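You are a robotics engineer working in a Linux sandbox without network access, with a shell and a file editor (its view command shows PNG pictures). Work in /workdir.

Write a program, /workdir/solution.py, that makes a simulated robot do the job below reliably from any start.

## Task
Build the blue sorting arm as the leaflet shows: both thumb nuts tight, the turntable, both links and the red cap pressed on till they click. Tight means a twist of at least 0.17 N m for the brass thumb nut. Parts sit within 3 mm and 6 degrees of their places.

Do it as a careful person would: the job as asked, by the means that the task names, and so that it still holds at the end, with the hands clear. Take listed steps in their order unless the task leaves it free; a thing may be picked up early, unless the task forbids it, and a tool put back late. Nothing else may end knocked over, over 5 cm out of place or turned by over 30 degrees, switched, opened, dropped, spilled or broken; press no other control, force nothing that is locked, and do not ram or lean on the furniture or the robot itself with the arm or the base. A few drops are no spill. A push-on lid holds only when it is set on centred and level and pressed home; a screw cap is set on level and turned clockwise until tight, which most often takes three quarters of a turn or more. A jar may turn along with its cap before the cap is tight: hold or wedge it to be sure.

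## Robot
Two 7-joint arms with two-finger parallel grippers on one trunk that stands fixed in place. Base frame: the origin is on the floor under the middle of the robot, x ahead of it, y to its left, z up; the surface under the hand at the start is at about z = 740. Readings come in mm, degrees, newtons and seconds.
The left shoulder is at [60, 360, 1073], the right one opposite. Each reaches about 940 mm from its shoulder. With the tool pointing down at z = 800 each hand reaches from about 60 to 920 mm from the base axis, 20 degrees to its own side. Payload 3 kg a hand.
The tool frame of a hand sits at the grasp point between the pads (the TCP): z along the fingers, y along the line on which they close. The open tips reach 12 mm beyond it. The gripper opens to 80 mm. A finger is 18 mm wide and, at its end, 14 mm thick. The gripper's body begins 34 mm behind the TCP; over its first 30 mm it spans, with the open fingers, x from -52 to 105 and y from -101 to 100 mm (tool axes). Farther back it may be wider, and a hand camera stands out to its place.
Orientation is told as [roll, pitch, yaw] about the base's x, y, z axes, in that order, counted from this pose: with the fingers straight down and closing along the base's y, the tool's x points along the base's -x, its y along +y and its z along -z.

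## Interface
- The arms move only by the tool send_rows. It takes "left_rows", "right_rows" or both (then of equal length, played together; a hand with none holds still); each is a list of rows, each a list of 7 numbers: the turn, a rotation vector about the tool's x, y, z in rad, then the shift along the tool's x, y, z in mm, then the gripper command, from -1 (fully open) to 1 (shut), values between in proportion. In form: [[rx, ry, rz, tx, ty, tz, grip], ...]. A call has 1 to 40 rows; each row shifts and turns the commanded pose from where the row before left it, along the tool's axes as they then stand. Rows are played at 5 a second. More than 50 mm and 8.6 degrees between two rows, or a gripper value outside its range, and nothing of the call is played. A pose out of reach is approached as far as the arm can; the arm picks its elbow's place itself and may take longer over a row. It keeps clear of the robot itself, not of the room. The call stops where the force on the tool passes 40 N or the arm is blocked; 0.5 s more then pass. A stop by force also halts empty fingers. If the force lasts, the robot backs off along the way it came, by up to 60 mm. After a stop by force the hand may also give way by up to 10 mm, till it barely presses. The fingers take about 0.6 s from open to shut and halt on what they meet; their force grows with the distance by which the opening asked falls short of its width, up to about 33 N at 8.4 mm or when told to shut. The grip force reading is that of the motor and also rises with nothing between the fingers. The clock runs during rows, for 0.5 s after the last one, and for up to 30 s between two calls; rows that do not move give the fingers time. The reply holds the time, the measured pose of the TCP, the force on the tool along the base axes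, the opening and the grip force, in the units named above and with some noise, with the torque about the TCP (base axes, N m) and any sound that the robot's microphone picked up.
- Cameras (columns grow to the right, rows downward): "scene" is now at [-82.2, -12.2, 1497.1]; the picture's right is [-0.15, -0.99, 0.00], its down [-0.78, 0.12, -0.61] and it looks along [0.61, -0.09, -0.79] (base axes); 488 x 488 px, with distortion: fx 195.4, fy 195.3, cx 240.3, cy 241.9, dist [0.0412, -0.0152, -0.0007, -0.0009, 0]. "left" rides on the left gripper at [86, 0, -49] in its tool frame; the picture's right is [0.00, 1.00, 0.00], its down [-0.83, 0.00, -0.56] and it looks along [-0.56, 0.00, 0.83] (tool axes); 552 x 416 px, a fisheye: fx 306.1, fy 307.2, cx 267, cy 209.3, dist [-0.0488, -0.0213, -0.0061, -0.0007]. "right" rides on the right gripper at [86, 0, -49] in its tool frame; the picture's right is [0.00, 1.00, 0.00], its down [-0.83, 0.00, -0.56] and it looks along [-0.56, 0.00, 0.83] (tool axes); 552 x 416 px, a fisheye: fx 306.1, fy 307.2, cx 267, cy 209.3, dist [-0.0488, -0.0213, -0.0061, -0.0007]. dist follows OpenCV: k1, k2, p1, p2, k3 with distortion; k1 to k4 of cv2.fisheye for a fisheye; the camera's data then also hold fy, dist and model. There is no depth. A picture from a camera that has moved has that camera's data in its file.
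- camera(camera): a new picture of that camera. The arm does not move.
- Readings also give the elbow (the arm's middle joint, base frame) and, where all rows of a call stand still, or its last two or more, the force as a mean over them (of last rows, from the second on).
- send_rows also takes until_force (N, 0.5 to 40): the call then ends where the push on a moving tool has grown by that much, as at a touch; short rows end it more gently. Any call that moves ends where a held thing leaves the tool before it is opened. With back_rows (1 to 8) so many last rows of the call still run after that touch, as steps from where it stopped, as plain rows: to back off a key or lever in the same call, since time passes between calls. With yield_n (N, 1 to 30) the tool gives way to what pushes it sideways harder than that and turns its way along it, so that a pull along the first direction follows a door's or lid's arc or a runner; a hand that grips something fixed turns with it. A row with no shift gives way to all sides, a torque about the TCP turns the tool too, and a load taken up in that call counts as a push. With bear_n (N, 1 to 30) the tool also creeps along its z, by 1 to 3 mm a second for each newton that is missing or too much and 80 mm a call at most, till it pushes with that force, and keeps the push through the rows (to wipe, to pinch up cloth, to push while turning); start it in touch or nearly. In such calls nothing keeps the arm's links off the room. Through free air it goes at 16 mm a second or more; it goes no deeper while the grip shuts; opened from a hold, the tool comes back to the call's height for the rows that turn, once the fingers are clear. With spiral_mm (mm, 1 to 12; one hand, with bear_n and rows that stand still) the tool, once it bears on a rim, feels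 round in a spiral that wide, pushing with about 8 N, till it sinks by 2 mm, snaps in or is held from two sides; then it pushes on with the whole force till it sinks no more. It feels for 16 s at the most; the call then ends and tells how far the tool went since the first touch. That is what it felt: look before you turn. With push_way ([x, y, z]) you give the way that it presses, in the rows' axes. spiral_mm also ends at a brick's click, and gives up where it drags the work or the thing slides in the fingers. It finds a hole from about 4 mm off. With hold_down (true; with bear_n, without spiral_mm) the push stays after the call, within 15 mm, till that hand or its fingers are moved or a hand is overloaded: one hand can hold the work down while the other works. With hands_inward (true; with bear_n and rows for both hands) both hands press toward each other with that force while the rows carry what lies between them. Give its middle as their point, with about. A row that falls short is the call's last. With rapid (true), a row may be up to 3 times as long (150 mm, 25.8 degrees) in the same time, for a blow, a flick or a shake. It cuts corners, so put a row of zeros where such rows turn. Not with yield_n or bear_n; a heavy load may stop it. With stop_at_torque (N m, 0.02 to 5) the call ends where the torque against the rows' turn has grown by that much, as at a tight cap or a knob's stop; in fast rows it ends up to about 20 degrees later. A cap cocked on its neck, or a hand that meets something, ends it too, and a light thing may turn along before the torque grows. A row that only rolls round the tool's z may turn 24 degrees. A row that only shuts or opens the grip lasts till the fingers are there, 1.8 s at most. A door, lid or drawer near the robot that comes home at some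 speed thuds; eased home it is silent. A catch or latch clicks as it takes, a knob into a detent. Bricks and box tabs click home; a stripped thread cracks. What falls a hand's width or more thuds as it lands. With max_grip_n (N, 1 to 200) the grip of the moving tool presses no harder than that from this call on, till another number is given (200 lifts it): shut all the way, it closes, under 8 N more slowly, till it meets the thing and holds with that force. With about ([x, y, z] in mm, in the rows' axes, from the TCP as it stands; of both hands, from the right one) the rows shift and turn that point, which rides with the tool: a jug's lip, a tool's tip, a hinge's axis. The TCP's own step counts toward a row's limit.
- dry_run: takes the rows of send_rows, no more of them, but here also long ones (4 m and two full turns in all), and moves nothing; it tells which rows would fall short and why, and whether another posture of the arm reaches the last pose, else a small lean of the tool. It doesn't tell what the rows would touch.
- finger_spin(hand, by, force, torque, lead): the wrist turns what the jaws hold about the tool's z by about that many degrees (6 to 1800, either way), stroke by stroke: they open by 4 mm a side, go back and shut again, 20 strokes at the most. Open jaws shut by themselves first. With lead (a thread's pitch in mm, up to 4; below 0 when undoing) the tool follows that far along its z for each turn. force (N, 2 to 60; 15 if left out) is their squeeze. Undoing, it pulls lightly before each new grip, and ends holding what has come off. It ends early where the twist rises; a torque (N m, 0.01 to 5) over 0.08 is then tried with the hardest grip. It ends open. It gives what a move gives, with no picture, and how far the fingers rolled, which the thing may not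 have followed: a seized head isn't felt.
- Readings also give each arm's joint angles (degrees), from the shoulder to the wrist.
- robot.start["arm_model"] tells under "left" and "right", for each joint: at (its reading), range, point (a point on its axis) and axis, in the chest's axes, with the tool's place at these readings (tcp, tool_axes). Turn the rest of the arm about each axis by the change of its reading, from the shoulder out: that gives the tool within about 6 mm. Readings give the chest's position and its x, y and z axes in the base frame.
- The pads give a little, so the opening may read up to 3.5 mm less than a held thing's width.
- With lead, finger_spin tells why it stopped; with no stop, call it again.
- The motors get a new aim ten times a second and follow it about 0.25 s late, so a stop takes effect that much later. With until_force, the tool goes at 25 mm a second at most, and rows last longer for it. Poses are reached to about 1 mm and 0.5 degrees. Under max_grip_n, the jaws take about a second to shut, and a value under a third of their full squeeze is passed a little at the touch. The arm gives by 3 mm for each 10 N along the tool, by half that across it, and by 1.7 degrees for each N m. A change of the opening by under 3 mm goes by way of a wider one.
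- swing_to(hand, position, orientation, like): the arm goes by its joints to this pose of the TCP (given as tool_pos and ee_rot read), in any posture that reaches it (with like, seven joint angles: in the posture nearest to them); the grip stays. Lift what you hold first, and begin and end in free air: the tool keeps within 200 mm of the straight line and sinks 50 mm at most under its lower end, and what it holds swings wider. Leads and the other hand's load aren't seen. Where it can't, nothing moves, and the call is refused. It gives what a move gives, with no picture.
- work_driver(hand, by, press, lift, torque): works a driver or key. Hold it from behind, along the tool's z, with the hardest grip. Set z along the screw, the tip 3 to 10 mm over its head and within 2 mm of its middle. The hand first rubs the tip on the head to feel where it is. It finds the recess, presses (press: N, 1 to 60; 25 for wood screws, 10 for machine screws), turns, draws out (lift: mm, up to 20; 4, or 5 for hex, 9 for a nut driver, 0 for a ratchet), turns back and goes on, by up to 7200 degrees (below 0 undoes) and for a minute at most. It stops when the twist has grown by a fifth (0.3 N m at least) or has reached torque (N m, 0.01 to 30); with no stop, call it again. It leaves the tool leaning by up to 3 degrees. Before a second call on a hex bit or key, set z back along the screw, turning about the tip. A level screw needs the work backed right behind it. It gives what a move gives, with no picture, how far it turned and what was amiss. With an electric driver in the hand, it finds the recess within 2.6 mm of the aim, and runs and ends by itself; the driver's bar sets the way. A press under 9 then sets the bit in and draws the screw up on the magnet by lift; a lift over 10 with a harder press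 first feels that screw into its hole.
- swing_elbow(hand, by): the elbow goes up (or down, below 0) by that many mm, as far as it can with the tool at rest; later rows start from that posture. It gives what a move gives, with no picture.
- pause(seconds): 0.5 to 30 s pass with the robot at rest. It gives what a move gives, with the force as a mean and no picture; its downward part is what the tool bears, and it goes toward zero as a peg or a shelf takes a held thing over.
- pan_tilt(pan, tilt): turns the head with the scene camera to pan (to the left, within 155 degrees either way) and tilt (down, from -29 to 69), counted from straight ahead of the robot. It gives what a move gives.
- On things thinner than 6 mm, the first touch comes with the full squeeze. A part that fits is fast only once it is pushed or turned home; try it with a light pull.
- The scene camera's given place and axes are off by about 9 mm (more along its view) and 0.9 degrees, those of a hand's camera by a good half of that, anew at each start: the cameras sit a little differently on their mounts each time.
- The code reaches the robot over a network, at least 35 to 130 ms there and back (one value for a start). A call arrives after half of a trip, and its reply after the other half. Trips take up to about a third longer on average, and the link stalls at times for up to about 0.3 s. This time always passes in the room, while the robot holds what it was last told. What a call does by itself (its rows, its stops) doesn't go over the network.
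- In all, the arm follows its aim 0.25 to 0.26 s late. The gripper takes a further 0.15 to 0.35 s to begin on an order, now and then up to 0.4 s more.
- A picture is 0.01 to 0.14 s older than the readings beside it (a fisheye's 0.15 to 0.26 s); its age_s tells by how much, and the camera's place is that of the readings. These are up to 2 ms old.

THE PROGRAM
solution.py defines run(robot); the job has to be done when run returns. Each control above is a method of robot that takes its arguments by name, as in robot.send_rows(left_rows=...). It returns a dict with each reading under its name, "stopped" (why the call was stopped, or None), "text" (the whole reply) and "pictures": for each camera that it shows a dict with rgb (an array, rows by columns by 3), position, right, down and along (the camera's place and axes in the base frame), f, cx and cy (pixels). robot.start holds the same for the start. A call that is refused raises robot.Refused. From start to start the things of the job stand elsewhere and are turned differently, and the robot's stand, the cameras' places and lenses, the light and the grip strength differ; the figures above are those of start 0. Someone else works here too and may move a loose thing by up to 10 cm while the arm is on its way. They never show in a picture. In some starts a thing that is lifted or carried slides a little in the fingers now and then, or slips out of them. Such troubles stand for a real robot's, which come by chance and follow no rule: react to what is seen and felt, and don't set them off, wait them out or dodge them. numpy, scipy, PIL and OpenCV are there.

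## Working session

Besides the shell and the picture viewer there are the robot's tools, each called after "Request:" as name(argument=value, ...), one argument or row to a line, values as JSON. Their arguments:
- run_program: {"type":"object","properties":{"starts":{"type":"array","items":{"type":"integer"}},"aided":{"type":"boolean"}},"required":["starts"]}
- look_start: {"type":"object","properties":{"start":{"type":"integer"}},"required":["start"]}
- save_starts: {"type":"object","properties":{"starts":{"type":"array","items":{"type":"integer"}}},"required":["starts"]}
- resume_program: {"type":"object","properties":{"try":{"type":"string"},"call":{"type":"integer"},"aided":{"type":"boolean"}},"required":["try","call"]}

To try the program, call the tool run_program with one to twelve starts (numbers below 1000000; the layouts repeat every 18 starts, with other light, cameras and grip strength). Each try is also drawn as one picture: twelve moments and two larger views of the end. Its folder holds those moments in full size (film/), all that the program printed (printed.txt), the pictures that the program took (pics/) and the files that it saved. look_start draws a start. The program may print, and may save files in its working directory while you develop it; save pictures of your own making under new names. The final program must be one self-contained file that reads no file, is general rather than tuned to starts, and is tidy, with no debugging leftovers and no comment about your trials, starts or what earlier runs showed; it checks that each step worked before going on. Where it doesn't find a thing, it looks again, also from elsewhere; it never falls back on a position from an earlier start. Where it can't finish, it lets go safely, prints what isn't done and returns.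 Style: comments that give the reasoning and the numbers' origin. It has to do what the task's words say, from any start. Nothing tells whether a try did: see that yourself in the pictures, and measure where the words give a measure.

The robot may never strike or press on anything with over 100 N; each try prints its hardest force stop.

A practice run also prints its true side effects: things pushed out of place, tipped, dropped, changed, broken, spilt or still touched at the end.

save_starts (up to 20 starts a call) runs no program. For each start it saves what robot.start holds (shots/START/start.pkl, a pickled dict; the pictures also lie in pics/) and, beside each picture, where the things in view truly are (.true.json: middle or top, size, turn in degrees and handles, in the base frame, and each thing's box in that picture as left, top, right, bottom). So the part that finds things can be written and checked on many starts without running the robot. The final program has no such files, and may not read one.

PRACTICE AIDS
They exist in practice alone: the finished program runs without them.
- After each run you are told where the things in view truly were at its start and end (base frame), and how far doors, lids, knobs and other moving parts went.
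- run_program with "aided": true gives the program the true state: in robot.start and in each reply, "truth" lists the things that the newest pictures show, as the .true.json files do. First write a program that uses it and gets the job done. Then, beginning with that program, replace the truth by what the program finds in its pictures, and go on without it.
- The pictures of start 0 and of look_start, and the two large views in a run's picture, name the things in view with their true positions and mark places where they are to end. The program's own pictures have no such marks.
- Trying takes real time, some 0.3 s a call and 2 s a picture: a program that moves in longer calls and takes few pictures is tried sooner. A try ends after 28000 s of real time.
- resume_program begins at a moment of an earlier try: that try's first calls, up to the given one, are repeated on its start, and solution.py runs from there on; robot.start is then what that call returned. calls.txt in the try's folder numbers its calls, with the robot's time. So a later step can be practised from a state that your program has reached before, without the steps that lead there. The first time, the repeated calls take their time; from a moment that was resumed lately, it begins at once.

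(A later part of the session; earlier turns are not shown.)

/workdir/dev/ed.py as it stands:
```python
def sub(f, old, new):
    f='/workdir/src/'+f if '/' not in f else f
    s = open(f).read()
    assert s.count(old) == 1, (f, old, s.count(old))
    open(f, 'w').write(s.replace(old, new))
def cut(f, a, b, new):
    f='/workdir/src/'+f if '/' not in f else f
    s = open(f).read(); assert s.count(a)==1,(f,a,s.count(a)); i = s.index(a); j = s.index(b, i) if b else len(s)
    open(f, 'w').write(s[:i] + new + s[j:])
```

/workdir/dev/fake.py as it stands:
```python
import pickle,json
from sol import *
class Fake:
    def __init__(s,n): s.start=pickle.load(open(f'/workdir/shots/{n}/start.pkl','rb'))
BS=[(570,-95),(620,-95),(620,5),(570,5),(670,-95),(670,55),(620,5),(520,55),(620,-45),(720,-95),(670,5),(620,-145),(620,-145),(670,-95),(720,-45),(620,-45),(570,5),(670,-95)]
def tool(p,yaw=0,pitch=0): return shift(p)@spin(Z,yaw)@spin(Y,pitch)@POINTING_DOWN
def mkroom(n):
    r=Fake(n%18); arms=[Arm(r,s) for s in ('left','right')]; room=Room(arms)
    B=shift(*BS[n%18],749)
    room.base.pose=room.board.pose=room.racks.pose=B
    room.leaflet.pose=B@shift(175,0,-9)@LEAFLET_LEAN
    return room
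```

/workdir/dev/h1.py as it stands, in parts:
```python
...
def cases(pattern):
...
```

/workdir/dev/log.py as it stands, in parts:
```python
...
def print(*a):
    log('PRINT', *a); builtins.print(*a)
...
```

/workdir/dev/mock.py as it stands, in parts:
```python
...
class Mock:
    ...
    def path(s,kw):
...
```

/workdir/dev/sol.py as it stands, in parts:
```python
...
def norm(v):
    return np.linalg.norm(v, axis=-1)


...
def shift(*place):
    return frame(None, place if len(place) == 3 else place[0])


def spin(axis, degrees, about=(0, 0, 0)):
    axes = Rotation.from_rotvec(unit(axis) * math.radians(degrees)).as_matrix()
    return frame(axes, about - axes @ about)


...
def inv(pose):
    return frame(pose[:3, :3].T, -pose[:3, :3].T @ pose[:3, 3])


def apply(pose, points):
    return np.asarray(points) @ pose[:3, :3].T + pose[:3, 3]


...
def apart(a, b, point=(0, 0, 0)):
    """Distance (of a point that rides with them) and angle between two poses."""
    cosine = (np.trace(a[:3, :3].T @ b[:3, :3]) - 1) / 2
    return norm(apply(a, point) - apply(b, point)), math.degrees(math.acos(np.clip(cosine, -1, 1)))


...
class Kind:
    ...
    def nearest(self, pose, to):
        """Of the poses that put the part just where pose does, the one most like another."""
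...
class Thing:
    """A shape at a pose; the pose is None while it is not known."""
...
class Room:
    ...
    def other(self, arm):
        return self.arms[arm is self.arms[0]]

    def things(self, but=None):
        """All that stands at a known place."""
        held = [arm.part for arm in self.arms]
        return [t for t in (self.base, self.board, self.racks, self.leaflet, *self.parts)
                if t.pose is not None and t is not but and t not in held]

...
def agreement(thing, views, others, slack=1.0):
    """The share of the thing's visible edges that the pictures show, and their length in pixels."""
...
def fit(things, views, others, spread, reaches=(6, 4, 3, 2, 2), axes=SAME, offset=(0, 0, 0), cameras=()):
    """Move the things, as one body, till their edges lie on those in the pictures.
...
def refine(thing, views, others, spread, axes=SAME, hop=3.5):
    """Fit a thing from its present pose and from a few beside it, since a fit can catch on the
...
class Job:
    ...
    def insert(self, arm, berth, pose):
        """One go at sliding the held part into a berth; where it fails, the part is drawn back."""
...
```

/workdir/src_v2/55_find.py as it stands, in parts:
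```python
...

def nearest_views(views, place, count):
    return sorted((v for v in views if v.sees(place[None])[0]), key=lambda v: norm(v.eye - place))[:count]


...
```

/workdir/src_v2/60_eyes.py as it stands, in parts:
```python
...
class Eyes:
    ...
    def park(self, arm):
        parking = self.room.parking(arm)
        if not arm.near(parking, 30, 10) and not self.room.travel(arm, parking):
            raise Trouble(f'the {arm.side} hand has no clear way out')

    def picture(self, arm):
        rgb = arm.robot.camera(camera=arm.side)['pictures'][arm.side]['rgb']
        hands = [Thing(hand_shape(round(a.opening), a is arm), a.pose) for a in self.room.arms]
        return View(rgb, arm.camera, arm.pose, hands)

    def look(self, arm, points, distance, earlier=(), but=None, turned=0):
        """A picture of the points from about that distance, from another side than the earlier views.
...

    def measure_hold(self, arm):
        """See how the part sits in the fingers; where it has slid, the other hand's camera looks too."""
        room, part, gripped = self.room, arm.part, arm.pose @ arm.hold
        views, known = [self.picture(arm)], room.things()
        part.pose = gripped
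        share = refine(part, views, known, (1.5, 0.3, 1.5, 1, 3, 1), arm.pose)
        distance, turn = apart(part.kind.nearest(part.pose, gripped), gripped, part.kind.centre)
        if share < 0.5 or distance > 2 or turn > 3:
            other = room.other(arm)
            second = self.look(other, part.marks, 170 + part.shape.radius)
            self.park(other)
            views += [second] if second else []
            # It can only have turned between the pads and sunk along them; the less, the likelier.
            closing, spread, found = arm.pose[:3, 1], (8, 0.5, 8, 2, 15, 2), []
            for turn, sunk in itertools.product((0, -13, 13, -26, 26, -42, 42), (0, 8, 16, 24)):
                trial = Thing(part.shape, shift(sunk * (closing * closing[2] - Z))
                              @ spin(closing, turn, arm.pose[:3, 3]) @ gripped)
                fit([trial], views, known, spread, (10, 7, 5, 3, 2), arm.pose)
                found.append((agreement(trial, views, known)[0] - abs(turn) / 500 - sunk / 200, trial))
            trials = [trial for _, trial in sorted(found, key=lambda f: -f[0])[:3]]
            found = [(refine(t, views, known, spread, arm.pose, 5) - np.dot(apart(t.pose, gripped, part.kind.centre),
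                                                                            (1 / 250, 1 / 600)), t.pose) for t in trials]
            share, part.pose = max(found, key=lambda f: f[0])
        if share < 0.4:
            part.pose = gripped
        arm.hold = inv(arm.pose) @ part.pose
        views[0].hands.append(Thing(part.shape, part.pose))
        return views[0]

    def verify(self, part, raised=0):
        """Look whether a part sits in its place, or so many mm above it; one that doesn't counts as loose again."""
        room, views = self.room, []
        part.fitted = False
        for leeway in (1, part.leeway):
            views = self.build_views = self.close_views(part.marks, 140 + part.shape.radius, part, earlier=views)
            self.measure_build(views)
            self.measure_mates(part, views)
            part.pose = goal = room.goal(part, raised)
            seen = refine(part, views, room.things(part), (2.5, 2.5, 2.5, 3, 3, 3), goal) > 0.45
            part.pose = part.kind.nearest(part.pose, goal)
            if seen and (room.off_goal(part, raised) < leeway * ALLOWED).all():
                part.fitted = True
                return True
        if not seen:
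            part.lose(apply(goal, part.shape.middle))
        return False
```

```bash
cd /workdir && cat dev/x2.py; cat dev/h1.py; cat dev/resume.py; cat dev/brief.py; ls; ls dev
```

```text
def tell(job, arm, what, k):
    arm.send(still=3)
    out = arm.robot.camera(camera=arm.side)
    B = job.room.base.pose[:3, 3]
    d = d6(inv(job.room.base.pose) @ arm.pose @ arm.hold @ shift(0, 0, 9))
    log(what, 'hole', d[:3].round(1), 'roll %.1f' % (k * d[3]), 'F', arm.force, 'CLICK' if arm.clicked else '',
        [(t['name'][-4:], (np.array(t['centre']) - B.round()).astype(int).tolist()[1:], t['tilt']) for t in out['truth'] if any(w in t['name'] for w in ('link', 'small', 'side')) and 0 < k * (t['centre'][1] - B[1]) < 70])
STEPS = [(0, -1, -1), (0, 0, -2.5), (0, 2, -2.5), (0, 4, -2.5), (0, 6, -2.5), (0, 8, -2.5), (0, 5, -2.5), (0, 5, -1.5), (0, 5, -.5), (0, 5, .5), (0, 5, 1.5), (2, 3, 0), (4, 2, 0), (5, 2, 0)]
def experiment(job):
    room = job.room; arm = next(a for a in room.arms if a.part); part = arm.part
    k = np.sign(part.place[1, 3]); part.place = shift(0, 50.3 * k, 87)
    view = job.eyes.measure_hold(arm)
    goal = room.goal(part); way = -k * goal[:3, 1]
    home = part.kind.nearest(goal, arm.pose @ arm.hold) @ inv(arm.hold)
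    pivot = apply(goal, (0, -18.3 * k, -25)); axis = np.cross(Z, way)
    arm.glide(shift(-9 * way) @ home, 5); arm.settle(shift(-9 * way) @ home); tell(job, arm, 'entry', k)
    for lean, depth, up in STEPS:
        arm.glide(shift(depth * way + up * Z) @ spin(axis, lean, pivot) @ home, 2); tell(job, arm, f'lean {lean} depth {depth} up {up}', k)
        if arm.clicked: return
"""hold pictures: narrow fit against slid hypotheses"""
import sys,re; sys.path.insert(0,'/workdir/dev')
from data import *
WORDS = {'large servo': 'large servo', 'clamp plate': 'clamp', 'thumb nut': 'nut', 'turntable': 'turntable', 'side plate': 'side', 'small servo': 'small', 'bridge': 'bridge', 'link': 'link', 'electromagnet': 'electro', 'wooden head': 'head', 'forearm': 'forearm', 'red cap': 'cap'}
def cases(pattern):
    for d in sorted(glob.glob('/workdir/runs/'+pattern)):
        SS=pickle.load(open(d+'/shots.pkl','rb')); L=open(d+'/log.txt').read().splitlines(); name=None; idx=[]; fresh=False
        for l in L:
            if '] == ' in l: name=l.split('== ')[1].split(' #')[0]
            if ' taken ' in l: fresh=True
            if 'hold v' in l and fresh:
                i=int(re.search(r'hold v(\d+)',l)[1]); fresh=False
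                j=i if SS[i]['tag'].startswith('measure_hold') else i-1
                idx.append((name,j,i))
        V=load(d.split('/')[-1],[k for _,j,i in idx for k in (j,i)])
        for name,j,i in idx:
            v=V[j]; room=Room([])
            for t,p in zip((room.base,room.board,room.racks,room.leaflet,*room.parts),v.poses): t.pose=p
            for w in V[j:i+1]: w.camera.mount=w.shot['mount']
            part=next(p for p in room.parts if p.name==name); hold=v.shot['holds'][v.side=='right']
            ts=[t for t in v.truth if WORDS[part.kind.name] in t['name']]
            gripped=v.tool@hold
            if not ts: continue
            t=min(ts,key=lambda t:norm(apply(gripped,part.shape.middle)-t['centre']))
            yield d[-11:],name,part,V[j:i+1],room.things(part),gripped,t
if __name__=='__main__':
  for d,name,part,views,known,gripped,t in cases(sys.argv[1]):
    v=views[0]; part.pose=gripped; t0=time.time()
    share=refine(part,[v],known,(1.5,0.3,1.5,1,3,1),v.tool); e0=part.middle-t['centre']; m0=agreement(part,[v],known)
    closing,spread,found=v.tool[:3,1],(3,0.4,3,1.5,6,1.5),[]
    for turn,sunk in itertools.product((0,-13,13),(4,8,12,16,21)):
        trial=Thing(part.shape,shift(sunk*(closing*closing[2]-Z))@spin(closing,turn,v.tool[:3,3])@gripped)
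        fit([trial],[v],known,spread,(7,5,3,2),v.tool)
        found.append((agreement(trial,[v],known),trial))
    m1,trial=max(found,key=lambda f:f[0][0]); e1=trial.middle-t['centre']; dist=apart(trial.pose,gripped,part.kind.centre)
    print(d,v.number,name,'| %.2f %4.0f'%m0,e0.round(1),'| %.2f %4.0f'%m1,e1.round(1),np.round(dist),'FLAG' if m1[0]>m0[0]+.03 and dist[0]>3 else '','BAD' if norm(e0)>2.5 else '','%.1f'%(time.time()-t0),flush=True)
"""python3 dev/resume.py 020_start18 90 dev/x.py -> solution.py that restores the state at picture 90 and calls experiment(job)"""
import sys,pickle,base64,subprocess,numpy as np
run,i=sys.argv[1],int(sys.argv[2]); n=int(run.split('start')[1])
S=pickle.load(open(f'/workdir/runs/{run}/shots.pkl','rb')); s=S[i]
st=pickle.load(open(f'/workdir/shots/{n%18}/start.pkl','rb'))
L=lambda a: None if a is None else np.asarray(a).tolist()
cams={side:next(x for x in S[i::-1]+S if x['side']==side) for side in ('left','right')}
state=dict(start={k:v for k,v in st.items() if k not in('pictures','text')},
  cams={k:dict(pic={a:L(b) for a,b in c['pic'].items() if a in('f','fy','cx','cy','dist','right','down','along','position')},given=L(c['given']),mount=L(c['mount'])) for k,c in cams.items()},
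  poses=[L(p) for p in s['poses']],holds=[L(h) for h in s['holds']],fitted=s.get('flags'),call=s['call'])
open('/tmp/res_tail.py','w').write(f'''
STATE={state!r}
def restore(robot):
    robot.n = STATE['call']
    now = robot.pause(seconds=0.5)
    robot.start = dict(STATE['start'], **{{k: v for k, v in now.items() if k != 'pictures'}})
    robot.start['pictures'] = {{k: dict(c['pic'], rgb=np.zeros((416, 552, 3))) for k, c in STATE['cams'].items()}}
    job = Job(robot); room = job.room
    for t, p in zip((room.base, room.board, room.racks, room.leaflet, *room.parts), STATE['poses']):
        t.pose = None if p is None else np.array(p)
    for arm, h in zip(room.arms, STATE['holds']):
        arm.camera.given, arm.camera.mount = (np.array(STATE['cams'][arm.side][k]) for k in ('given', 'mount'))
        if h is not None:
            arm.hold, arm.held_width, arm.asked = np.array(h), arm.opening, 0
            arm.part = room.parts[[i for i, p in enumerate(room.parts) if p.pose is None or apart(p.pose, room.base.pose @ p.place, p.kind.centre)[0] > 8][0]]
    for i, p in enumerate(room.parts):
        if STATE['fitted']: p.fitted, p.fast = STATE['fitted'][i]; continue
        p.fitted = p.pose is not None and apart(p.pose, room.base.pose @ p.place, p.kind.centre)[0] < 5
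    job.eyes.active = min(room.arms, key=lambda a: norm(a.pose[:3, 3] - room.base.middle))
    return job
def _run(robot):
    experiment(restore(robot))
''')
subprocess.run(['/workdir/build.sh','dev/log.py','/tmp/res_tail.py',*sys.argv[3:]])
print('resume',run,'at call',s['call'],s['tag'])
"""short report of a batch: python3 dev/brief.py 020"""
import sys,glob,re
for d in sorted(glob.glob(f'/workdir/runs/{sys.argv[1]}_*'),key=lambda d:int(d.split('start')[1])):
    L=open(d+'/log.txt').read().splitlines(); n=int(d.split('start')[1])
    snaps=sum('HEARD snap' in l for l in L); tq=sum('torque asked' in l for l in L)
    print(f'--- {n} (layout {n%18}) snaps {snaps} tight {tq} spirals {sum("spiral_mm" in l for l in L)} unseated {sum("INSERT FAILED" in l for l in L)} stopovers {sum("STOPOVER" in l for l in L)} swings {sum(" swing " in l for l in L)} lag {sum(" lag " in l for l in L)}',re.sub(' +',' ',L[-1]))
    last=None
    for l in L:
        if 'PRINT' in l or 'Error' in l or ('HEARD' in l and 'snap' not in l) or 'find [' in l:
            t=re.sub(' +',' ',l).replace('PRINT ','').replace('array','')[:150]
            if t.split(']',1)[-1]!=last: print('   ',t)
            last=t.split(']',1)[-1]
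__pycache__
build.sh
dev
pics
runs
shots
solution.py
src
src_v1
src_v2
start0
tab.py
v
b1.py
b2.py
base.py
brief.py
c1.py
c2.py
c3.py
c4.py
cam.py
collect.py
data.py
e1.py
e2.py
ed.py
f1.py
f2.py
f3.py
f4.py
f5.py
fake.py
geo.py
h1.py
i1.py
j1.py
l1.py
l2.py
log.py
m1.pkl
m1.py
m2.pkl
m2.py
m3.py
mock.py
mock2.py
off.py
p1.py
p2.py
p3.py
p4.py
p5.py
put.py
q1.py
q2.py
q3.py
resume.py
s1.py
scan.py
sheet.py
sol.py
t1.py
t2.py
t3.py
t4.py
t5.py
tr.py
w1.py
w2.py
x1.py
x2.py
xbase.py
z1.py
```

```bash
cd /workdir && rm -rf src_v3 && cp -r src src_v3 && cat dev/data.py && cat dev/f3.py | head -60 && cat dev/mock.py | head -150
```

```text
"""offline access to logged views"""
import pickle,glob,time
from fake import *
def save(name,rgb,k=1):
    if k!=1: rgb=cv2.resize(rgb,None,fx=k,fy=k,interpolation=cv2.INTER_CUBIC)
    cv2.imwrite(name,np.ascontiguousarray(np.clip(rgb,0,255).astype(np.uint8)[:,:,::-1]))
def load(run,only=None):
    d=glob.glob(f'/workdir/runs/{run}')[0]; S=pickle.load(open(d+'/shots.pkl','rb'))
    fs=[f for f in sorted(glob.glob(d+'/pics/*.png'),key=lambda f:int(f.split('/')[-1].split('_')[0])) if '/000_' not in f and 'scene' not in f]
    cams={}; V=[]
    for i,(s,f) in enumerate(zip(S,fs)):
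        assert s['side'] in f.split('/')[-1]
        if only is not None and i not in only: V.append(None); continue
        rgb=cv2.imread(f)[:,:,::-1].copy()
        if s['side'] not in cams:
            c=cams[s['side']]=Camera(dict(s['pic'],rgb=rgb),s['tool']); c.given=s['given']; c.mount=s['mount']
        hands=[Thing(hand_shape(round(o),side==s['side']),p) for side,(o,p) in zip(('left','right'),s['arms'])]
        v=View(rgb,cams[s['side']],s['tool'],hands); v.rgb=rgb; v.tag=s['tag']; v.side=s['side']; v.truth=s['truth']; v.number=i; v.poses=s['poses']; v.shot=s
        V.append(v)
    return V
def truths(V):
    T={}
    for v in V:
        for t in v.truth or []:
            if not any(n==t['name'] and norm(np.array(c)-t['centre'])<5 for n,c in T): T[(t['name'],tuple(t['centre']))]=t
    return list(T.values())
def draw(v,things,centre=None,half=None,k=2,others=(),gamma=.8,text=''):
    if centre is None: A=np.array([[k,0,0],[0,k,0.]]); size=(int(552*k),int(416*k))
    else:
        c=v.project(np.array(centre,float)); A=np.array([[k,0,k*(half-c[0])],[0,k,k*(half-c[1])]]); size=(int(2*half*k),)*2
    im=cv2.warpAffine(v.rgb,A,size,flags=cv2.INTER_CUBIC); im=(255*(im/255.)**gamma).astype(np.uint8)
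    for t in things:
        if t.pose is None: continue
        px=v.trace(t,[o for o in [*things,*others] if o is not t and o.pose is not None])[1]
        for p in px@A[:,:2].T+A[:,2]: cv2.circle(im,(int(round(p[0])),int(round(p[1]))),1,(255,255,0),-1)
    cv2.putText(im,f'{v.number} {text}',(3,14),0,.5,(255,0,0),1)
    return im
def grid(ims,out,cols=4):
    H=max(i.shape[0] for i in ims);W=max(i.shape[1] for i in ims)
    ims=[np.pad(i,((0,H-i.shape[0]),(0,W-i.shape[1]),(0,0))) for i in ims]
    while len(ims)%cols: ims.append(ims[0]*0)
    save(out,np.vstack([np.hstack(ims[i:i+cols]) for i in range(0,len(ims),cols)]))
RUNS=['016_start19']+[f'017_start{n}' for n in (36,38,40,41,43,46,47,48,52,53)]
def startof(run): return int(run.split('start')[1])
def p6(T): return np.round(np.r_[T[:3,3],Rotation.from_matrix(T[:3,:3]).as_euler('xyz',degrees=True)],2)
np.set_printoptions(suppress=True,linewidth=200,precision=2)
def calibrated(run,fixed=False):
    V=load(run); B=shift(*BS[startof(run)%18],749)
    base=Thing(BASE,B.copy()); vs=[v for v in V if v.tag in('calib','first','over')]
    cams=list({id(v.camera):v.camera for v in vs}.values())
    fit([base],vs,[],(.01,.01,.01,.01,.01,.01) if fixed else (10,10,.3,.1,.1,3),(24,18,14,10,8,6,4,3,2,2,2),cameras=cams)
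    return V,base,B
from data import *
import sys
KIND={'large servo':SERVO,'blue bridge':BRIDGE,'round electromagnet':MAGNET,'wooden magnet head':HEAD,'blue forearm':FOREARM,'brass thumb nut':NUT,'blue turntable':TURNTABLE,'red end cap':CAP,'white clamp plate':PLATE,'small servo':SMALL,'blue side plate':SIDE,'blue forked link':LINK}
for run in RUNS[int(sys.argv[1]):int(sys.argv[2])]:
    V,base,B=calibrated(run); room=mkroom(startof(run)); room.base.pose=base.pose
    vs=[v for v in V if v.tag in('first','over','calib')]
    T=[t for t in truths(V) if t['name'] in KIND]
    def err(p):
        t=min((t for t in T if KIND[t['name']] is p.kind),key=lambda t:norm(p.middle-t['centre'])); return np.round(p.middle-t['centre'],1),round(angle(p.pose[:3,2],Z)),t['tilt']
    for p in room.parts:
        if p.rack is not None: p.pose=base.pose@p.rack
    out=[]
    for p in room.parts:
        if p.rack is not None:
            near=sorted([v for v in vs if v.sees(p.middle[None])[0]],key=lambda v:norm(v.eye-p.middle))[:4]
            a=refine(p,near,room.things(p),(3,3,1,3,3,3)); out.append(f'{p.kind.name[:6]} {a:.2f} {norm(err(p)[0]):.1f}')
            if a<.5: p.pose=None
    print(run[-7:],' | '.join(out))
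    for p in sorted(room.lost(),key=lambda p:(p.kind.colour=='steel',-p.shape.radius)):
        t0=time.time(); res=[]
        for place in patches(p.kind,vs,room.things(),base.pose[:3,3]+(-35,0,0),480):
            res.append(search(p.kind,vs,room.things(),place,room.floor(place)))
        if not res: print('   ',p.name,'no patch'); continue
        m,a,p.pose=max(res,key=lambda r:r[0])
        print(f'    {p.kind.name:14s}',*(err(p) if p.pose is not None else ['NONE']),' '.join(f'{r[0]:.0f}/{r[1]:.2f}' for r in res),f't={time.time()-t0:.1f}')
"""kinematic mock: runs the whole job with perfect vision. python3 mock.py N.."""
from p1 import *
import sol,traceback
np.set_printoptions(suppress=True,linewidth=200,precision=0)
class Refused(Exception): pass
class Mock:
    Refused=Refused
    def __init__(s,n):
        s.start=Fake(n).start; s.arms={k:Arm(s,k) for k in('left','right')}; s.t=0; s.swings=0; s.calls=0; s.grip=None; s.q3=0; s.heard=None; s.spins=0
    def reply(s,stopped=None):
        s.calls+=1; r=dict(stopped=stopped,heard=s.heard,text='')
        for k,a in s.arms.items():
            r.update({k+'_tool_pos':a.pose[:3,3],k+'_ee_rot':Rotation.from_matrix((a.pose@POINTING_DOWN)[:3,:3]).as_euler('xyz',degrees=True),k+'_joint angles':np.degrees(a.joints),k+'_force':[0,0,0],k+'_ft_torque':[0,0,0],k+'_opening':a.opening})
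        return r
    def path(s,kw):
        k='left' if 'left_rows' in kw else 'right'; a=s.arms[k]; rows=np.array(kw[k+'_rows']); assert len(rows)<=40
        P=[a.pose]
        for r in rows: P+=between(P[-1],P[-1]@twist(np.r_[r[3:6],r[:3]]),15,4)
        q=a.joints; Q=[]; c=a.chain
        for p in P:
            for _ in range(2): q=np.clip(c.follow([p],q)[0],c.middle-c.span,c.middle+c.span)
            Q.append(q)
        Q=np.array(Q)
        return a,rows,np.array(P),Q,norm(c.miss(np.array(P),c.place(Q)[2])).max()<.03
    def dry_run(s,**kw): s.calls+=1; return dict(text='every row is in reach' if s.path(kw)[4] else 'no')
    def send_rows(s,**kw):
        a,rows,P,Q,ok=s.path(kw); assert norm(rows[:,3:6]).max()<=50 and np.degrees(norm(rows[:,:3])).max()<=8.6
        if not ok: print('      OUT OF REACH',traceback.extract_stack()[-5].name,np.degrees(Q[-1]))
        a.pose,a.joints=P[-1],Q[-1]; s.q3=max(s.q3,np.degrees(abs(Q[:,2]).max())); s.t+=.5+.2*len(rows)
        a.opening=max((1-rows[-1,6])*40,s.grip-.5 if s.grip and rows[-1,6]>.99 else 0)
        s.heard='snap' if 'press' in [f.name for f in traceback.extract_stack()] else None
        return s.reply()
    def swing_to(s,hand,position,orientation,like):
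        a=s.arms[hand]; a.pose=frame(Rotation.from_euler('xyz',orientation,degrees=True).as_matrix(),position)@POINTING_DOWN
        s.t+=.6+abs(like-np.degrees(a.joints)).max()/40; a.joints=np.radians(like); s.swings+=1; return s.reply()
    def finger_spin(s,**kw): s.spins+=1; return s.reply('torque asked for' if s.spins%3==0 else None)
def job_for(n,room0):
    r=Mock(n); job=Job(r); room=job.room
    for a,b in zip((room.base,room.board,room.racks,room.leaflet,*room.parts),(room0.base,room0.board,room0.racks,room0.leaflet,*room0.parts)):
        a.pose=b.pose; a.fitted=getattr(b,'fitted',False)
    return r,job
Eyes.picture=lambda s,arm: (setattr(arm.robot,'pics',getattr(arm.robot,'pics',0)+1),View(np.full((40,200,3),100,np.uint8),arm.camera,arm.pose,[]))[1]
sol.fit=lambda *a,**k:None; sol.refine=lambda *a,**k:.8; sol.agreement=lambda *a,**k:(.8,500)
def measure(s,p):
    s.close_views(p.marks,130+p.shape.radius,p)
    if not hasattr(p,'seen'): p.seen=1
    elif p.bottom<TABLE+MAT+25 and s.room.off_goal(p)[0]>10 and not(p.rack is not None and apart(p.pose,s.room.board.pose@p.rack)[0]<3):
        p.pose=p.kind.levelled(p.pose); p.pose=p.kind.rolled(shift(0,0,s.room.floor(p.middle)-p.bottom)@p.pose)
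    return True
Eyes.measure=measure
_take=Job.take
def take(s,p,c,out): c.arm.robot.grip=c.width; _take(s,p,c,out)
Job.take=take
def lower(s,arm,pose): arm.glide(pose@inv(arm.hold))
Job.lower=lower
def succeeds(what,action,*a):
    try: action(*a)
    except Trouble as e: print('   ',what,e); return False
    return True
sol.succeeds=succeeds
if __name__=='__main__':
  for n in map(int,sys.argv[1:]):
    r,job=job_for(n,setup(n)); t0=time.time(); e=job.eyes
    for arm in job.room.arms[::-1]:
        e.sweep(arm); own=[]
        while len(own)<4 and (v:=e.look(arm,job.room.base.marks+Z,200,own,job.room.base,60)): own.append(v)
        if len(own)<4: print('    calib views',len(own))
    job.build(); job.finish()
    print('layout',n,'left',[p.name for p in job.room.parts if not p.fitted],'t %.0f calls %d pics %d swings %d q3 %.0f cpu %.0f'%(r.t,r.calls,r.pics,r.swings,r.q3,time.time()-t0),flush=True)
```

```bash
cd /workdir && cat > /tmp/e1.py <<'E'
import sys; sys.path.insert(0,'/workdir/dev')
from ed import *
cut('60_eyes.py','    def measure_hold(self, arm):','    def verify(self, part','''    def measure_hold(self, arm, thorough=False):
        """See how the part sits in the fingers; where it may have slid, the other hand's camera looks too."""
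        room, part, gripped = self.room, arm.part, arm.pose @ arm.hold
        views, known = [self.picture(arm)], room.things()
        part.pose = gripped
        share = refine(part, views, known, (1.5, 0.3, 1.5, 1, 3, 1), arm.pose)
        distance, turn = apart(part.kind.nearest(part.pose, gripped), gripped, part.kind.centre)
        if not (thorough or share < 0.5 or distance > 2 or turn > 3):
            rival, pose = slid(part, gripped, arm.pose, views, known)
            thorough = rival > share and apart(pose, part.pose, part.kind.centre)[0] > 3
        else:
            thorough = True
        if thorough:
            views += self.second_view(room.other(arm), part, views)
            share, part.pose = slid(part, gripped, arm.pose, views, known)
        if share < 0.4:
            part.pose = gripped
        arm.hold = inv(arm.pose) @ part.pose
        views[0].hands.append(Thing(part.shape, part.pose))
        return views[0]

    def second_view(self, arm, part, earlier):
        """A picture of a held part by the idle hand, if that finds a way there."""
        try:
            view = self.look(arm, part.marks, 170 + part.shape.radius, earlier)
        except Trouble:
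            view = None
        self.park(arm)
        return [view] if view else []

''')
sub('55_find.py','''def nearest_views(views, place, count):''','''def slid(part, gripped, tool, views, known):
    """The pose that suits the views best for a part that may have slid in the fingers, after a score for it.

    It can only have turned between the pads and sunk along them; the less, the likelier.
    """
    def score(trial, share):
        return share - np.dot(apart(trial.pose, gripped, part.kind.centre), (1 / 250, 1 / 600))

    closing, spread, found = tool[:3, 1], (6, 0.5, 6, 2, 12, 2), []
    for turn, sunk in itertools.product((0, -13, 13, -26, 26, -42, 42), (0, 6, 12, 18, 25)):
        trial = Thing(part.shape, shift(sunk * (closing * closing[2] - Z)) @ spin(closing, turn, tool[:3, 3]) @ gripped)
        fit([trial], views, known, spread, (9, 6, 4, 3, 2), tool)
        found.append((score(trial, agreement(trial, views, known)[0]), trial))
    found = [(score(trial, refine(trial, views, known, spread, tool, 5)), trial)
             for _, trial in sorted(found, key=lambda f: -f[0])[:3]]
    best, trial = max(found, key=lambda f: f[0])
    return best, trial.pose


def nearest_views(views, place, count):''')
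E
python3 /tmp/e1.py && ./build.sh && cat > dev/h2.py <<'E'
from h1 import *
for d,name,part,views,known,gripped,t in cases(sys.argv[1]):
    v=views[0]; part.pose=gripped; t0=time.time()
    share=refine(part,[v],known,(1.5,0.3,1.5,1,3,1),v.tool); e0=part.middle-t['centre']
    dist,turn=apart(part.kind.nearest(part.pose,gripped),gripped,part.kind.centre)
    old=share<.5 or dist>2 or turn>3
    rival,pose=slid(part,gripped,v.tool,[v],known); flag=rival>share and apart(pose,part.pose,part.kind.centre)[0]>3
    two=''
    if len(views)>1:
        s2,p2=slid(part,gripped,v.tool,views,known); two='two %.2f %s'%(s2,(apply(p2,part.shape.middle)-t['centre']).round(1))
    print(d,v.number,name,'| %.2f'%share,e0.round(1),'| %.2f'%rival,(apply(pose,part.shape.middle)-t['centre']).round(1),'OLD' if old else '','FLAG' if flag else '','BAD' if norm(e0)>2.5 else '',two,'%.1f'%(time.time()-t0),flush=True)
E
export OMP_NUM_THREADS=1 OPENBLAS_NUM_THREADS=1; cd dev; (timeout 560 python3 h2.py '028_start2*' > /tmp/h2a.txt 2>&1 &) ; timeout 560 python3 h2.py '028_start3*' > /tmp/h2b.txt 2>&1; sleep 200; cat /tmp/h2a.txt /tmp/h2b.txt | wc -l; cat /tmp/h2a.txt /tmp/h2b.txt | grep -E 'OLD|FLAG|BAD|Error' | cut -c1-150
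```

```text
226
028_start21 39 right thumb nut | 0.72 [ 0.3  0.2 -0.5] | 0.71 [-0.5  2.   0.2] OLD   two 0.76 [ 0.4  0.6 -0.3] 1.8
028_start22 56 right side plate | 0.67 [0.7 0.6 0.8] | 0.65 [0.7 0.6 0.9] OLD   two 0.66 [0.7 0.4 1.1] 2.9
028_start22 88 bridge | 0.40 [ 0.2 -0.2  6.1] | 0.74 [0.4 0.5 0.4] OLD FLAG BAD two 0.71 [0.3 0.6 0.2] 3.0
028_start22 101 left link | 0.85 [0.5 0.2 8. ] | 0.92 [-0.1  0.4  0.6]  FLAG BAD  0.8
028_start23 80 right side plate | 0.74 [ 0.2 -0.4 -0.2] | 0.76 [ 0.2 -1.9 -8.4]  FLAG   0.7
028_start23 104 right small servo | 0.72 [ 1.  -1.5 -2.4] | 0.71 [ 1.   0.5 -0.1] OLD  BAD two 0.72 [ 0.9 -0.3 -0.5] 2.7
028_start24 114 forearm | 0.49 [-0.9  0.5  2. ] | 0.62 [-3.6  0.5 -0.2] OLD FLAG  two 0.60 [-3.6  0.5 -0.2] 3.7
028_start24 121 red cap | 0.65 [ 0.5  0.6 -1.1] | 0.66 [  3.3   1.3 -18.8] OLD FLAG  two 0.62 [ 0.5  0.7 -1. ] 1.5
028_start25 41 large servo | 0.52 [ 1.7  0.7 -0.4] | 0.54 [ 1.1  0.5 -0.3] OLD   two 0.50 [ 2.2  0.7 -1. ] 2.9
028_start25 54 left thumb nut | 0.70 [ 0.1 -0.1 -0.4] | 0.72 [-2.9  1.9  1.6]  FLAG   0.7
028_start25 92 right small servo | 0.65 [-0.3 -0.1  0.6] | 0.75 [-0.1 -3.7 -2.9]  FLAG   0.8
028_start25 98 left small servo | 0.19 [-0.9  7.7 18.9] | 0.48 [-0.4  2.1 -0.6] OLD FLAG BAD  1.3
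028_start25 151 right link | 0.89 [ 0.3 -0.3 10.9] | 0.89 [ 1.1 -0.5  1.9]   BAD  0.8
028_start26 74 left small servo | 0.68 [0.3 0.2 0.4] | 0.67 [0.3 0.3 0.5] OLD    1.1
028_start26 86 right link | 0.95 [ 0.2  0.  -2.9] | 0.94 [ 0.   0.  -2.7]   BAD  0.7
028_start26 98 electromagnet | 0.81 [ 0.  -0.2 -0.9] | 0.79 [ 0.  -0.7 -0.4] OLD   two 0.81 [ 0.  -0.1 -0.9] 1.3
028_start28 103 left link | 0.81 [-0.   0.6 10.4] | 0.88 [-0.6  0.5  0.3]  FLAG BAD  0.6
028_start28 127 left link | 0.94 [1.  0.1 6.6] | 0.89 [ 0.4  0.1 -0.2]   BAD  0.6
028_start28 178 red cap | 0.74 [0.8 1.3 0.3] | 0.74 [ 1.2  1.9 -0.2] OLD    0.5
028_start28 194 red cap | 0.81 [-0.4  0.   1.1] | 0.84 [ 2.6 -1.8 -3.4]  FLAG   0.6
028_start28 234 red cap | 0.68 [-0.5  0.4  0.7] | 0.68 [-1.3  0.9  0.9] OLD   two 0.62 [-0.3  0.3  0.6] 1.4
028_start29 52 right side plate | 0.73 [0.5 0.4 0.6] | 0.71 [0.5 0.5 0.7] OLD   two 0.70 [0.5 0.4 0.7] 3.1
028_start29 59 left side plate | 0.76 [-0.   0.8  0.6] | 0.75 [0.  0.8 0.7] OLD   two 0.78 [0.  0.9 0.7] 3.2
028_start29 66 right small servo | 0.73 [-0.4  0.6  1.4] | 0.72 [-0.3  0.7  1.5] OLD   two 0.69 [-0.1 -1.2  0.6] 3.2
028_start29 85 right link | 0.96 [ 0.2 -0.2 -0. ] | 0.95 [ 0.7 -0.2 -0.3] OLD   two 0.92 [ 0.3 -0.2 -0. ] 2.2
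028_start29 131 left link | 0.94 [ 2.   0.  -0.6] | 0.95 [-0.  -0.  -0.1] OLD   two 0.91 [ 0.5 -0.  -0.4] 2.6
028_start29 143 left link | 0.91 [-0.8 -0.1  4.9] | 0.95 [-1.1 -0.1  0.4]  FLAG BAD  0.9
028_start29 179 red cap | 0.51 [ 1.2  0.4 -1.6] | 0.52 [ 4.1  0.5 -3.3]  FLAG   0.7
028_start30 70 left small servo | 0.53 [0.  1.1 0.2] | 0.59 [-0.1  1.8  1.2] OLD    1.2
028_start34 33 large servo | 0.69 [ 0.6 -0.2  1.2] | 0.66 [ 0.8 -0.3  1.4] OLD   two 0.66 [-0.6 -0.4 -0.2] 2.7
028_start34 78 right side plate | 0.68 [ 0.1 -0.5  0.5] | 0.67 [ 0.1 -0.4  0.6] OLD   two 0.69 [ 0.1 -0.4  0.6] 3.6
028_start34 140 left link | 0.80 [ 0.4 -0.2  4.9] | 0.86 [ 1.2  0.1 15. ] OLD FLAG BAD two 0.79 [-0.5 -0.5  0.9] 2.3
028_start35 78 left small servo | 0.72 [0.4 2.1 1.7] | 0.71 [0.4 2.2 1.8] OLD  BAD  1.2
028_start35 161 red cap | 0.38 [ 0.2  0.2 -2. ] | 0.39 [ -0.3  -0.  -21. ] OLD FLAG   0.6
```

```bash
cd /workdir && cat dev/fake.py dev/p1.py | head -80; for c in "25 98" "26 74" "30 70" "35 78" "28 178" "35 161"; do set -- $c; grep -B6 "hold v$2 " runs/028_start$1/log.txt | cut -c1-160 | tail -5; echo; done
```

```text
import pickle,json
from sol import *
class Fake:
    def __init__(s,n): s.start=pickle.load(open(f'/workdir/shots/{n}/start.pkl','rb'))
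BS=[(570,-95),(620,-95),(620,5),(570,5),(670,-95),(670,55),(620,5),(520,55),(620,-45),(720,-95),(670,5),(620,-145),(620,-145),(670,-95),(720,-45),(620,-45),(570,5),(670,-95)]
def tool(p,yaw=0,pitch=0): return shift(p)@spin(Z,yaw)@spin(Y,pitch)@POINTING_DOWN
def mkroom(n):
    r=Fake(n%18); arms=[Arm(r,s) for s in ('left','right')]; room=Room(arms)
    B=shift(*BS[n%18],749)
    room.base.pose=room.board.pose=room.racks.pose=B
    room.leaflet.pose=B@shift(175,0,-9)@LEAFLET_LEAN
    return room
"""plan every part of every layout from the true poses"""
from fake import *
import sys,time,glob
KIND={'large servo':SERVO,'blue bridge':BRIDGE,'round electromagnet':MAGNET,'wooden magnet head':HEAD,'blue forearm':FOREARM,'brass thumb nut':NUT,'blue turntable':TURNTABLE,'red end cap':CAP}
def truth(n):
    T={}
    for f in glob.glob(f'/workdir/shots/{n}/pics/*.true.json'):
        d=json.load(open(f))
        for t in (d['things'] if isinstance(d,dict) else d): T[(t['name'],tuple(np.round(np.array(t['centre'])/6)))]=t
    return list(T.values())
def setup(n):
    room=mkroom(n); B=room.base.pose
    for p in room.parts:
        if p.rack is not None: p.pose=B@p.rack
    done=set()
    for t in truth(n):
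        k=KIND.get(t['name'])
        if not k: continue
        ps=[p for p in room.parts if p.kind is k and id(p) not in done]
        if not ps or (k is NUT and any(id(p) in done and p.kind is k and norm(p.middle-t['centre'])<8 for p in room.parts)): continue
        p=ps[0]; done.add(id(p))
        if k is FOREARM and t['tilt']==0: continue
        yaw=t['yaw'] if 'yaw' in t else t['turn']
        if k is FOREARM: pose=spin(Z,yaw+90)@k.rests[0]
        else:
            pose=spin(Z,yaw+90)
            if t['tilt']>80: pose=pose@spin(X,t['tilt'])
            elif t['tilt']:
                l=apply(inv(B),t['centre'])-BOARD.middle; out=np.array([np.sign(l[0]),0,0]) if abs(l[0])-165>abs(l[1])-340 else np.array([0,np.sign(l[1]),0])
                pose=spin(np.cross(Z,out),t['tilt'])@pose
        p.pose=shift(t['centre']-apply(pose,k.shape.middle))@pose
        if t['tilt'] in (0,180) or t['tilt']>80 or k is FOREARM: p.pose=shift(0,0,room.floor(p.middle)-p.bottom)@p.pose
        p.pose=k.rolled(p.pose)
    return room
[1008.1] == left small servo #464
[1015.2]   measure v96 left small servo True 0.81 [500.3 344.7 749.4  -0.1   0.2  -0.4] err [ 0.3 -0.8  0.7] tilt 0/90 yaw -0/270
[1015.2]   take left w 13.0 tcp [  0. -17.  24.] tilt 0 yaw -90 cost 2.4 home
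[1028.5]   taken o 11.5 miss [ 0.2  0.   0.2 -0.   0.   0. ]
[1032.2]   hold v98 [0.62, 0.63, 0.43] change [ -5.1   0.3  18.1   1.6 -42.3   2.9] err [-0.4  2.2 -0.9] tilt 42/143 yaw -4/268

[ 852.0] == left small servo #377
[ 860.0]   measure v72 left small servo True 0.77 [600.2 244.9 748.   -0.3  -0.3   0.3] err [ 0.2 -0.6 -0.8] tilt 0/90 yaw 0/-90
[ 860.0]   take left w 13.0 tcp [  0. -17.  20.] tilt 0 yaw -90 cost 2.2 home
[ 878.4]   taken o 12.7 miss [-0.1  0.  -0.2 -0.   0.3 -0. ]
[ 882.3]   hold v74 [0.68, 0.51, 0.57] change [ 1.3  0.3 -1.8  0.  -0.3 -0.7] err [0.3 0.3 0.5] tilt 0/89 yaw 1/-89

[ 856.7] == left small servo #360
[ 868.3]   measure v68 left small servo True 0.74 [600.4 145.6 747.7  -0.1  -0.1  -0.1] err [ 0.3  0.1 -1.1] tilt 0/90 yaw -0/270
[ 868.3]   take left w 13.0 tcp [  0. -17.  22.] tilt 0 yaw -90 cost 2.2 home
[ 882.4]   taken o 12.5 miss [-0.5 -0.   0.1  0.   0.  -0. ]
[ 885.7]   hold v70 [0.6, 0.46, 0.45] change [ 1.6  0.1 -2.9  0.1  0.5  0.6] err [-0.1  1.8  1.2] tilt 1/90 yaw -1/269

[ 923.5] == left small servo #433
[ 936.6]   measure v76 left small servo True 0.86 [649.6 195.4 749.2   0.   -0.2   0.1] err [-0.5 -0.1  0.5] tilt 0/90 yaw 0/-90
[ 936.6]   take left w 13.0 tcp [  0. -17.  20.] tilt 0 yaw -90 cost 2.1 home
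[ 953.1]   taken o 12.6 miss [-0.5 -0.  -0.7  0.  -0.1  0. ]
[ 956.5]   hold v78 [0.72, 0.56, 0.62] change [ 1.7  0.2 -1.4  0.1  0.3  0.2] err [0.4 2.2 1.8] tilt 0/90 yaw -2/269

[2373.5] == red cap #1203
[2384.9]   measure v176 red cap True 0.61 [ 822.8 -173.   754.2 -180.     1.7 -159. ] err [-0.1  0.1  0.8] tilt 178/180 yaw -159/150
[2384.9]   take right w 16.0 tcp [-0.   0.  -4.5] tilt 2 yaw -9 cost 3.4 STOPOVER [ 517.9 -196.8  759.7] steep 180
[2409.4]   taken o 14.5 miss [ 0.4 -0.  -0.3  0.  -0.1 -0. ]
[2414.8]   hold v178 [0.75, 0.75, 0.75] change [-2.7  0.1  1.2  0.   1.4 -0. ] err [ 1.2  1.9 -0.2] tilt 179/178 yaw -120/218

[1837.0] == red cap #1103
[1847.4]   measure v159 red cap True 0.68 [ 724.9 -221.7  748.4    0.     0.4 -175.4] err [-0.1  0.3 -1.3] tilt 0/0 yaw -175/0
[1847.4]   take right w 16.0 tcp [-0.  0. 15.] tilt 0 yaw 155 cost 2.4 home
[1869.5]   taken o 15.2 miss [ 0.2  0.   0.2  0.   0.  -0. ]
[1879.1]   hold v161 [0.54, 0.37, 0.38] change [ 0. -0. -0. -0.  0.  0.] err [-1.   0.3 -3.2] tilt 0/2 yaw -1/208
```

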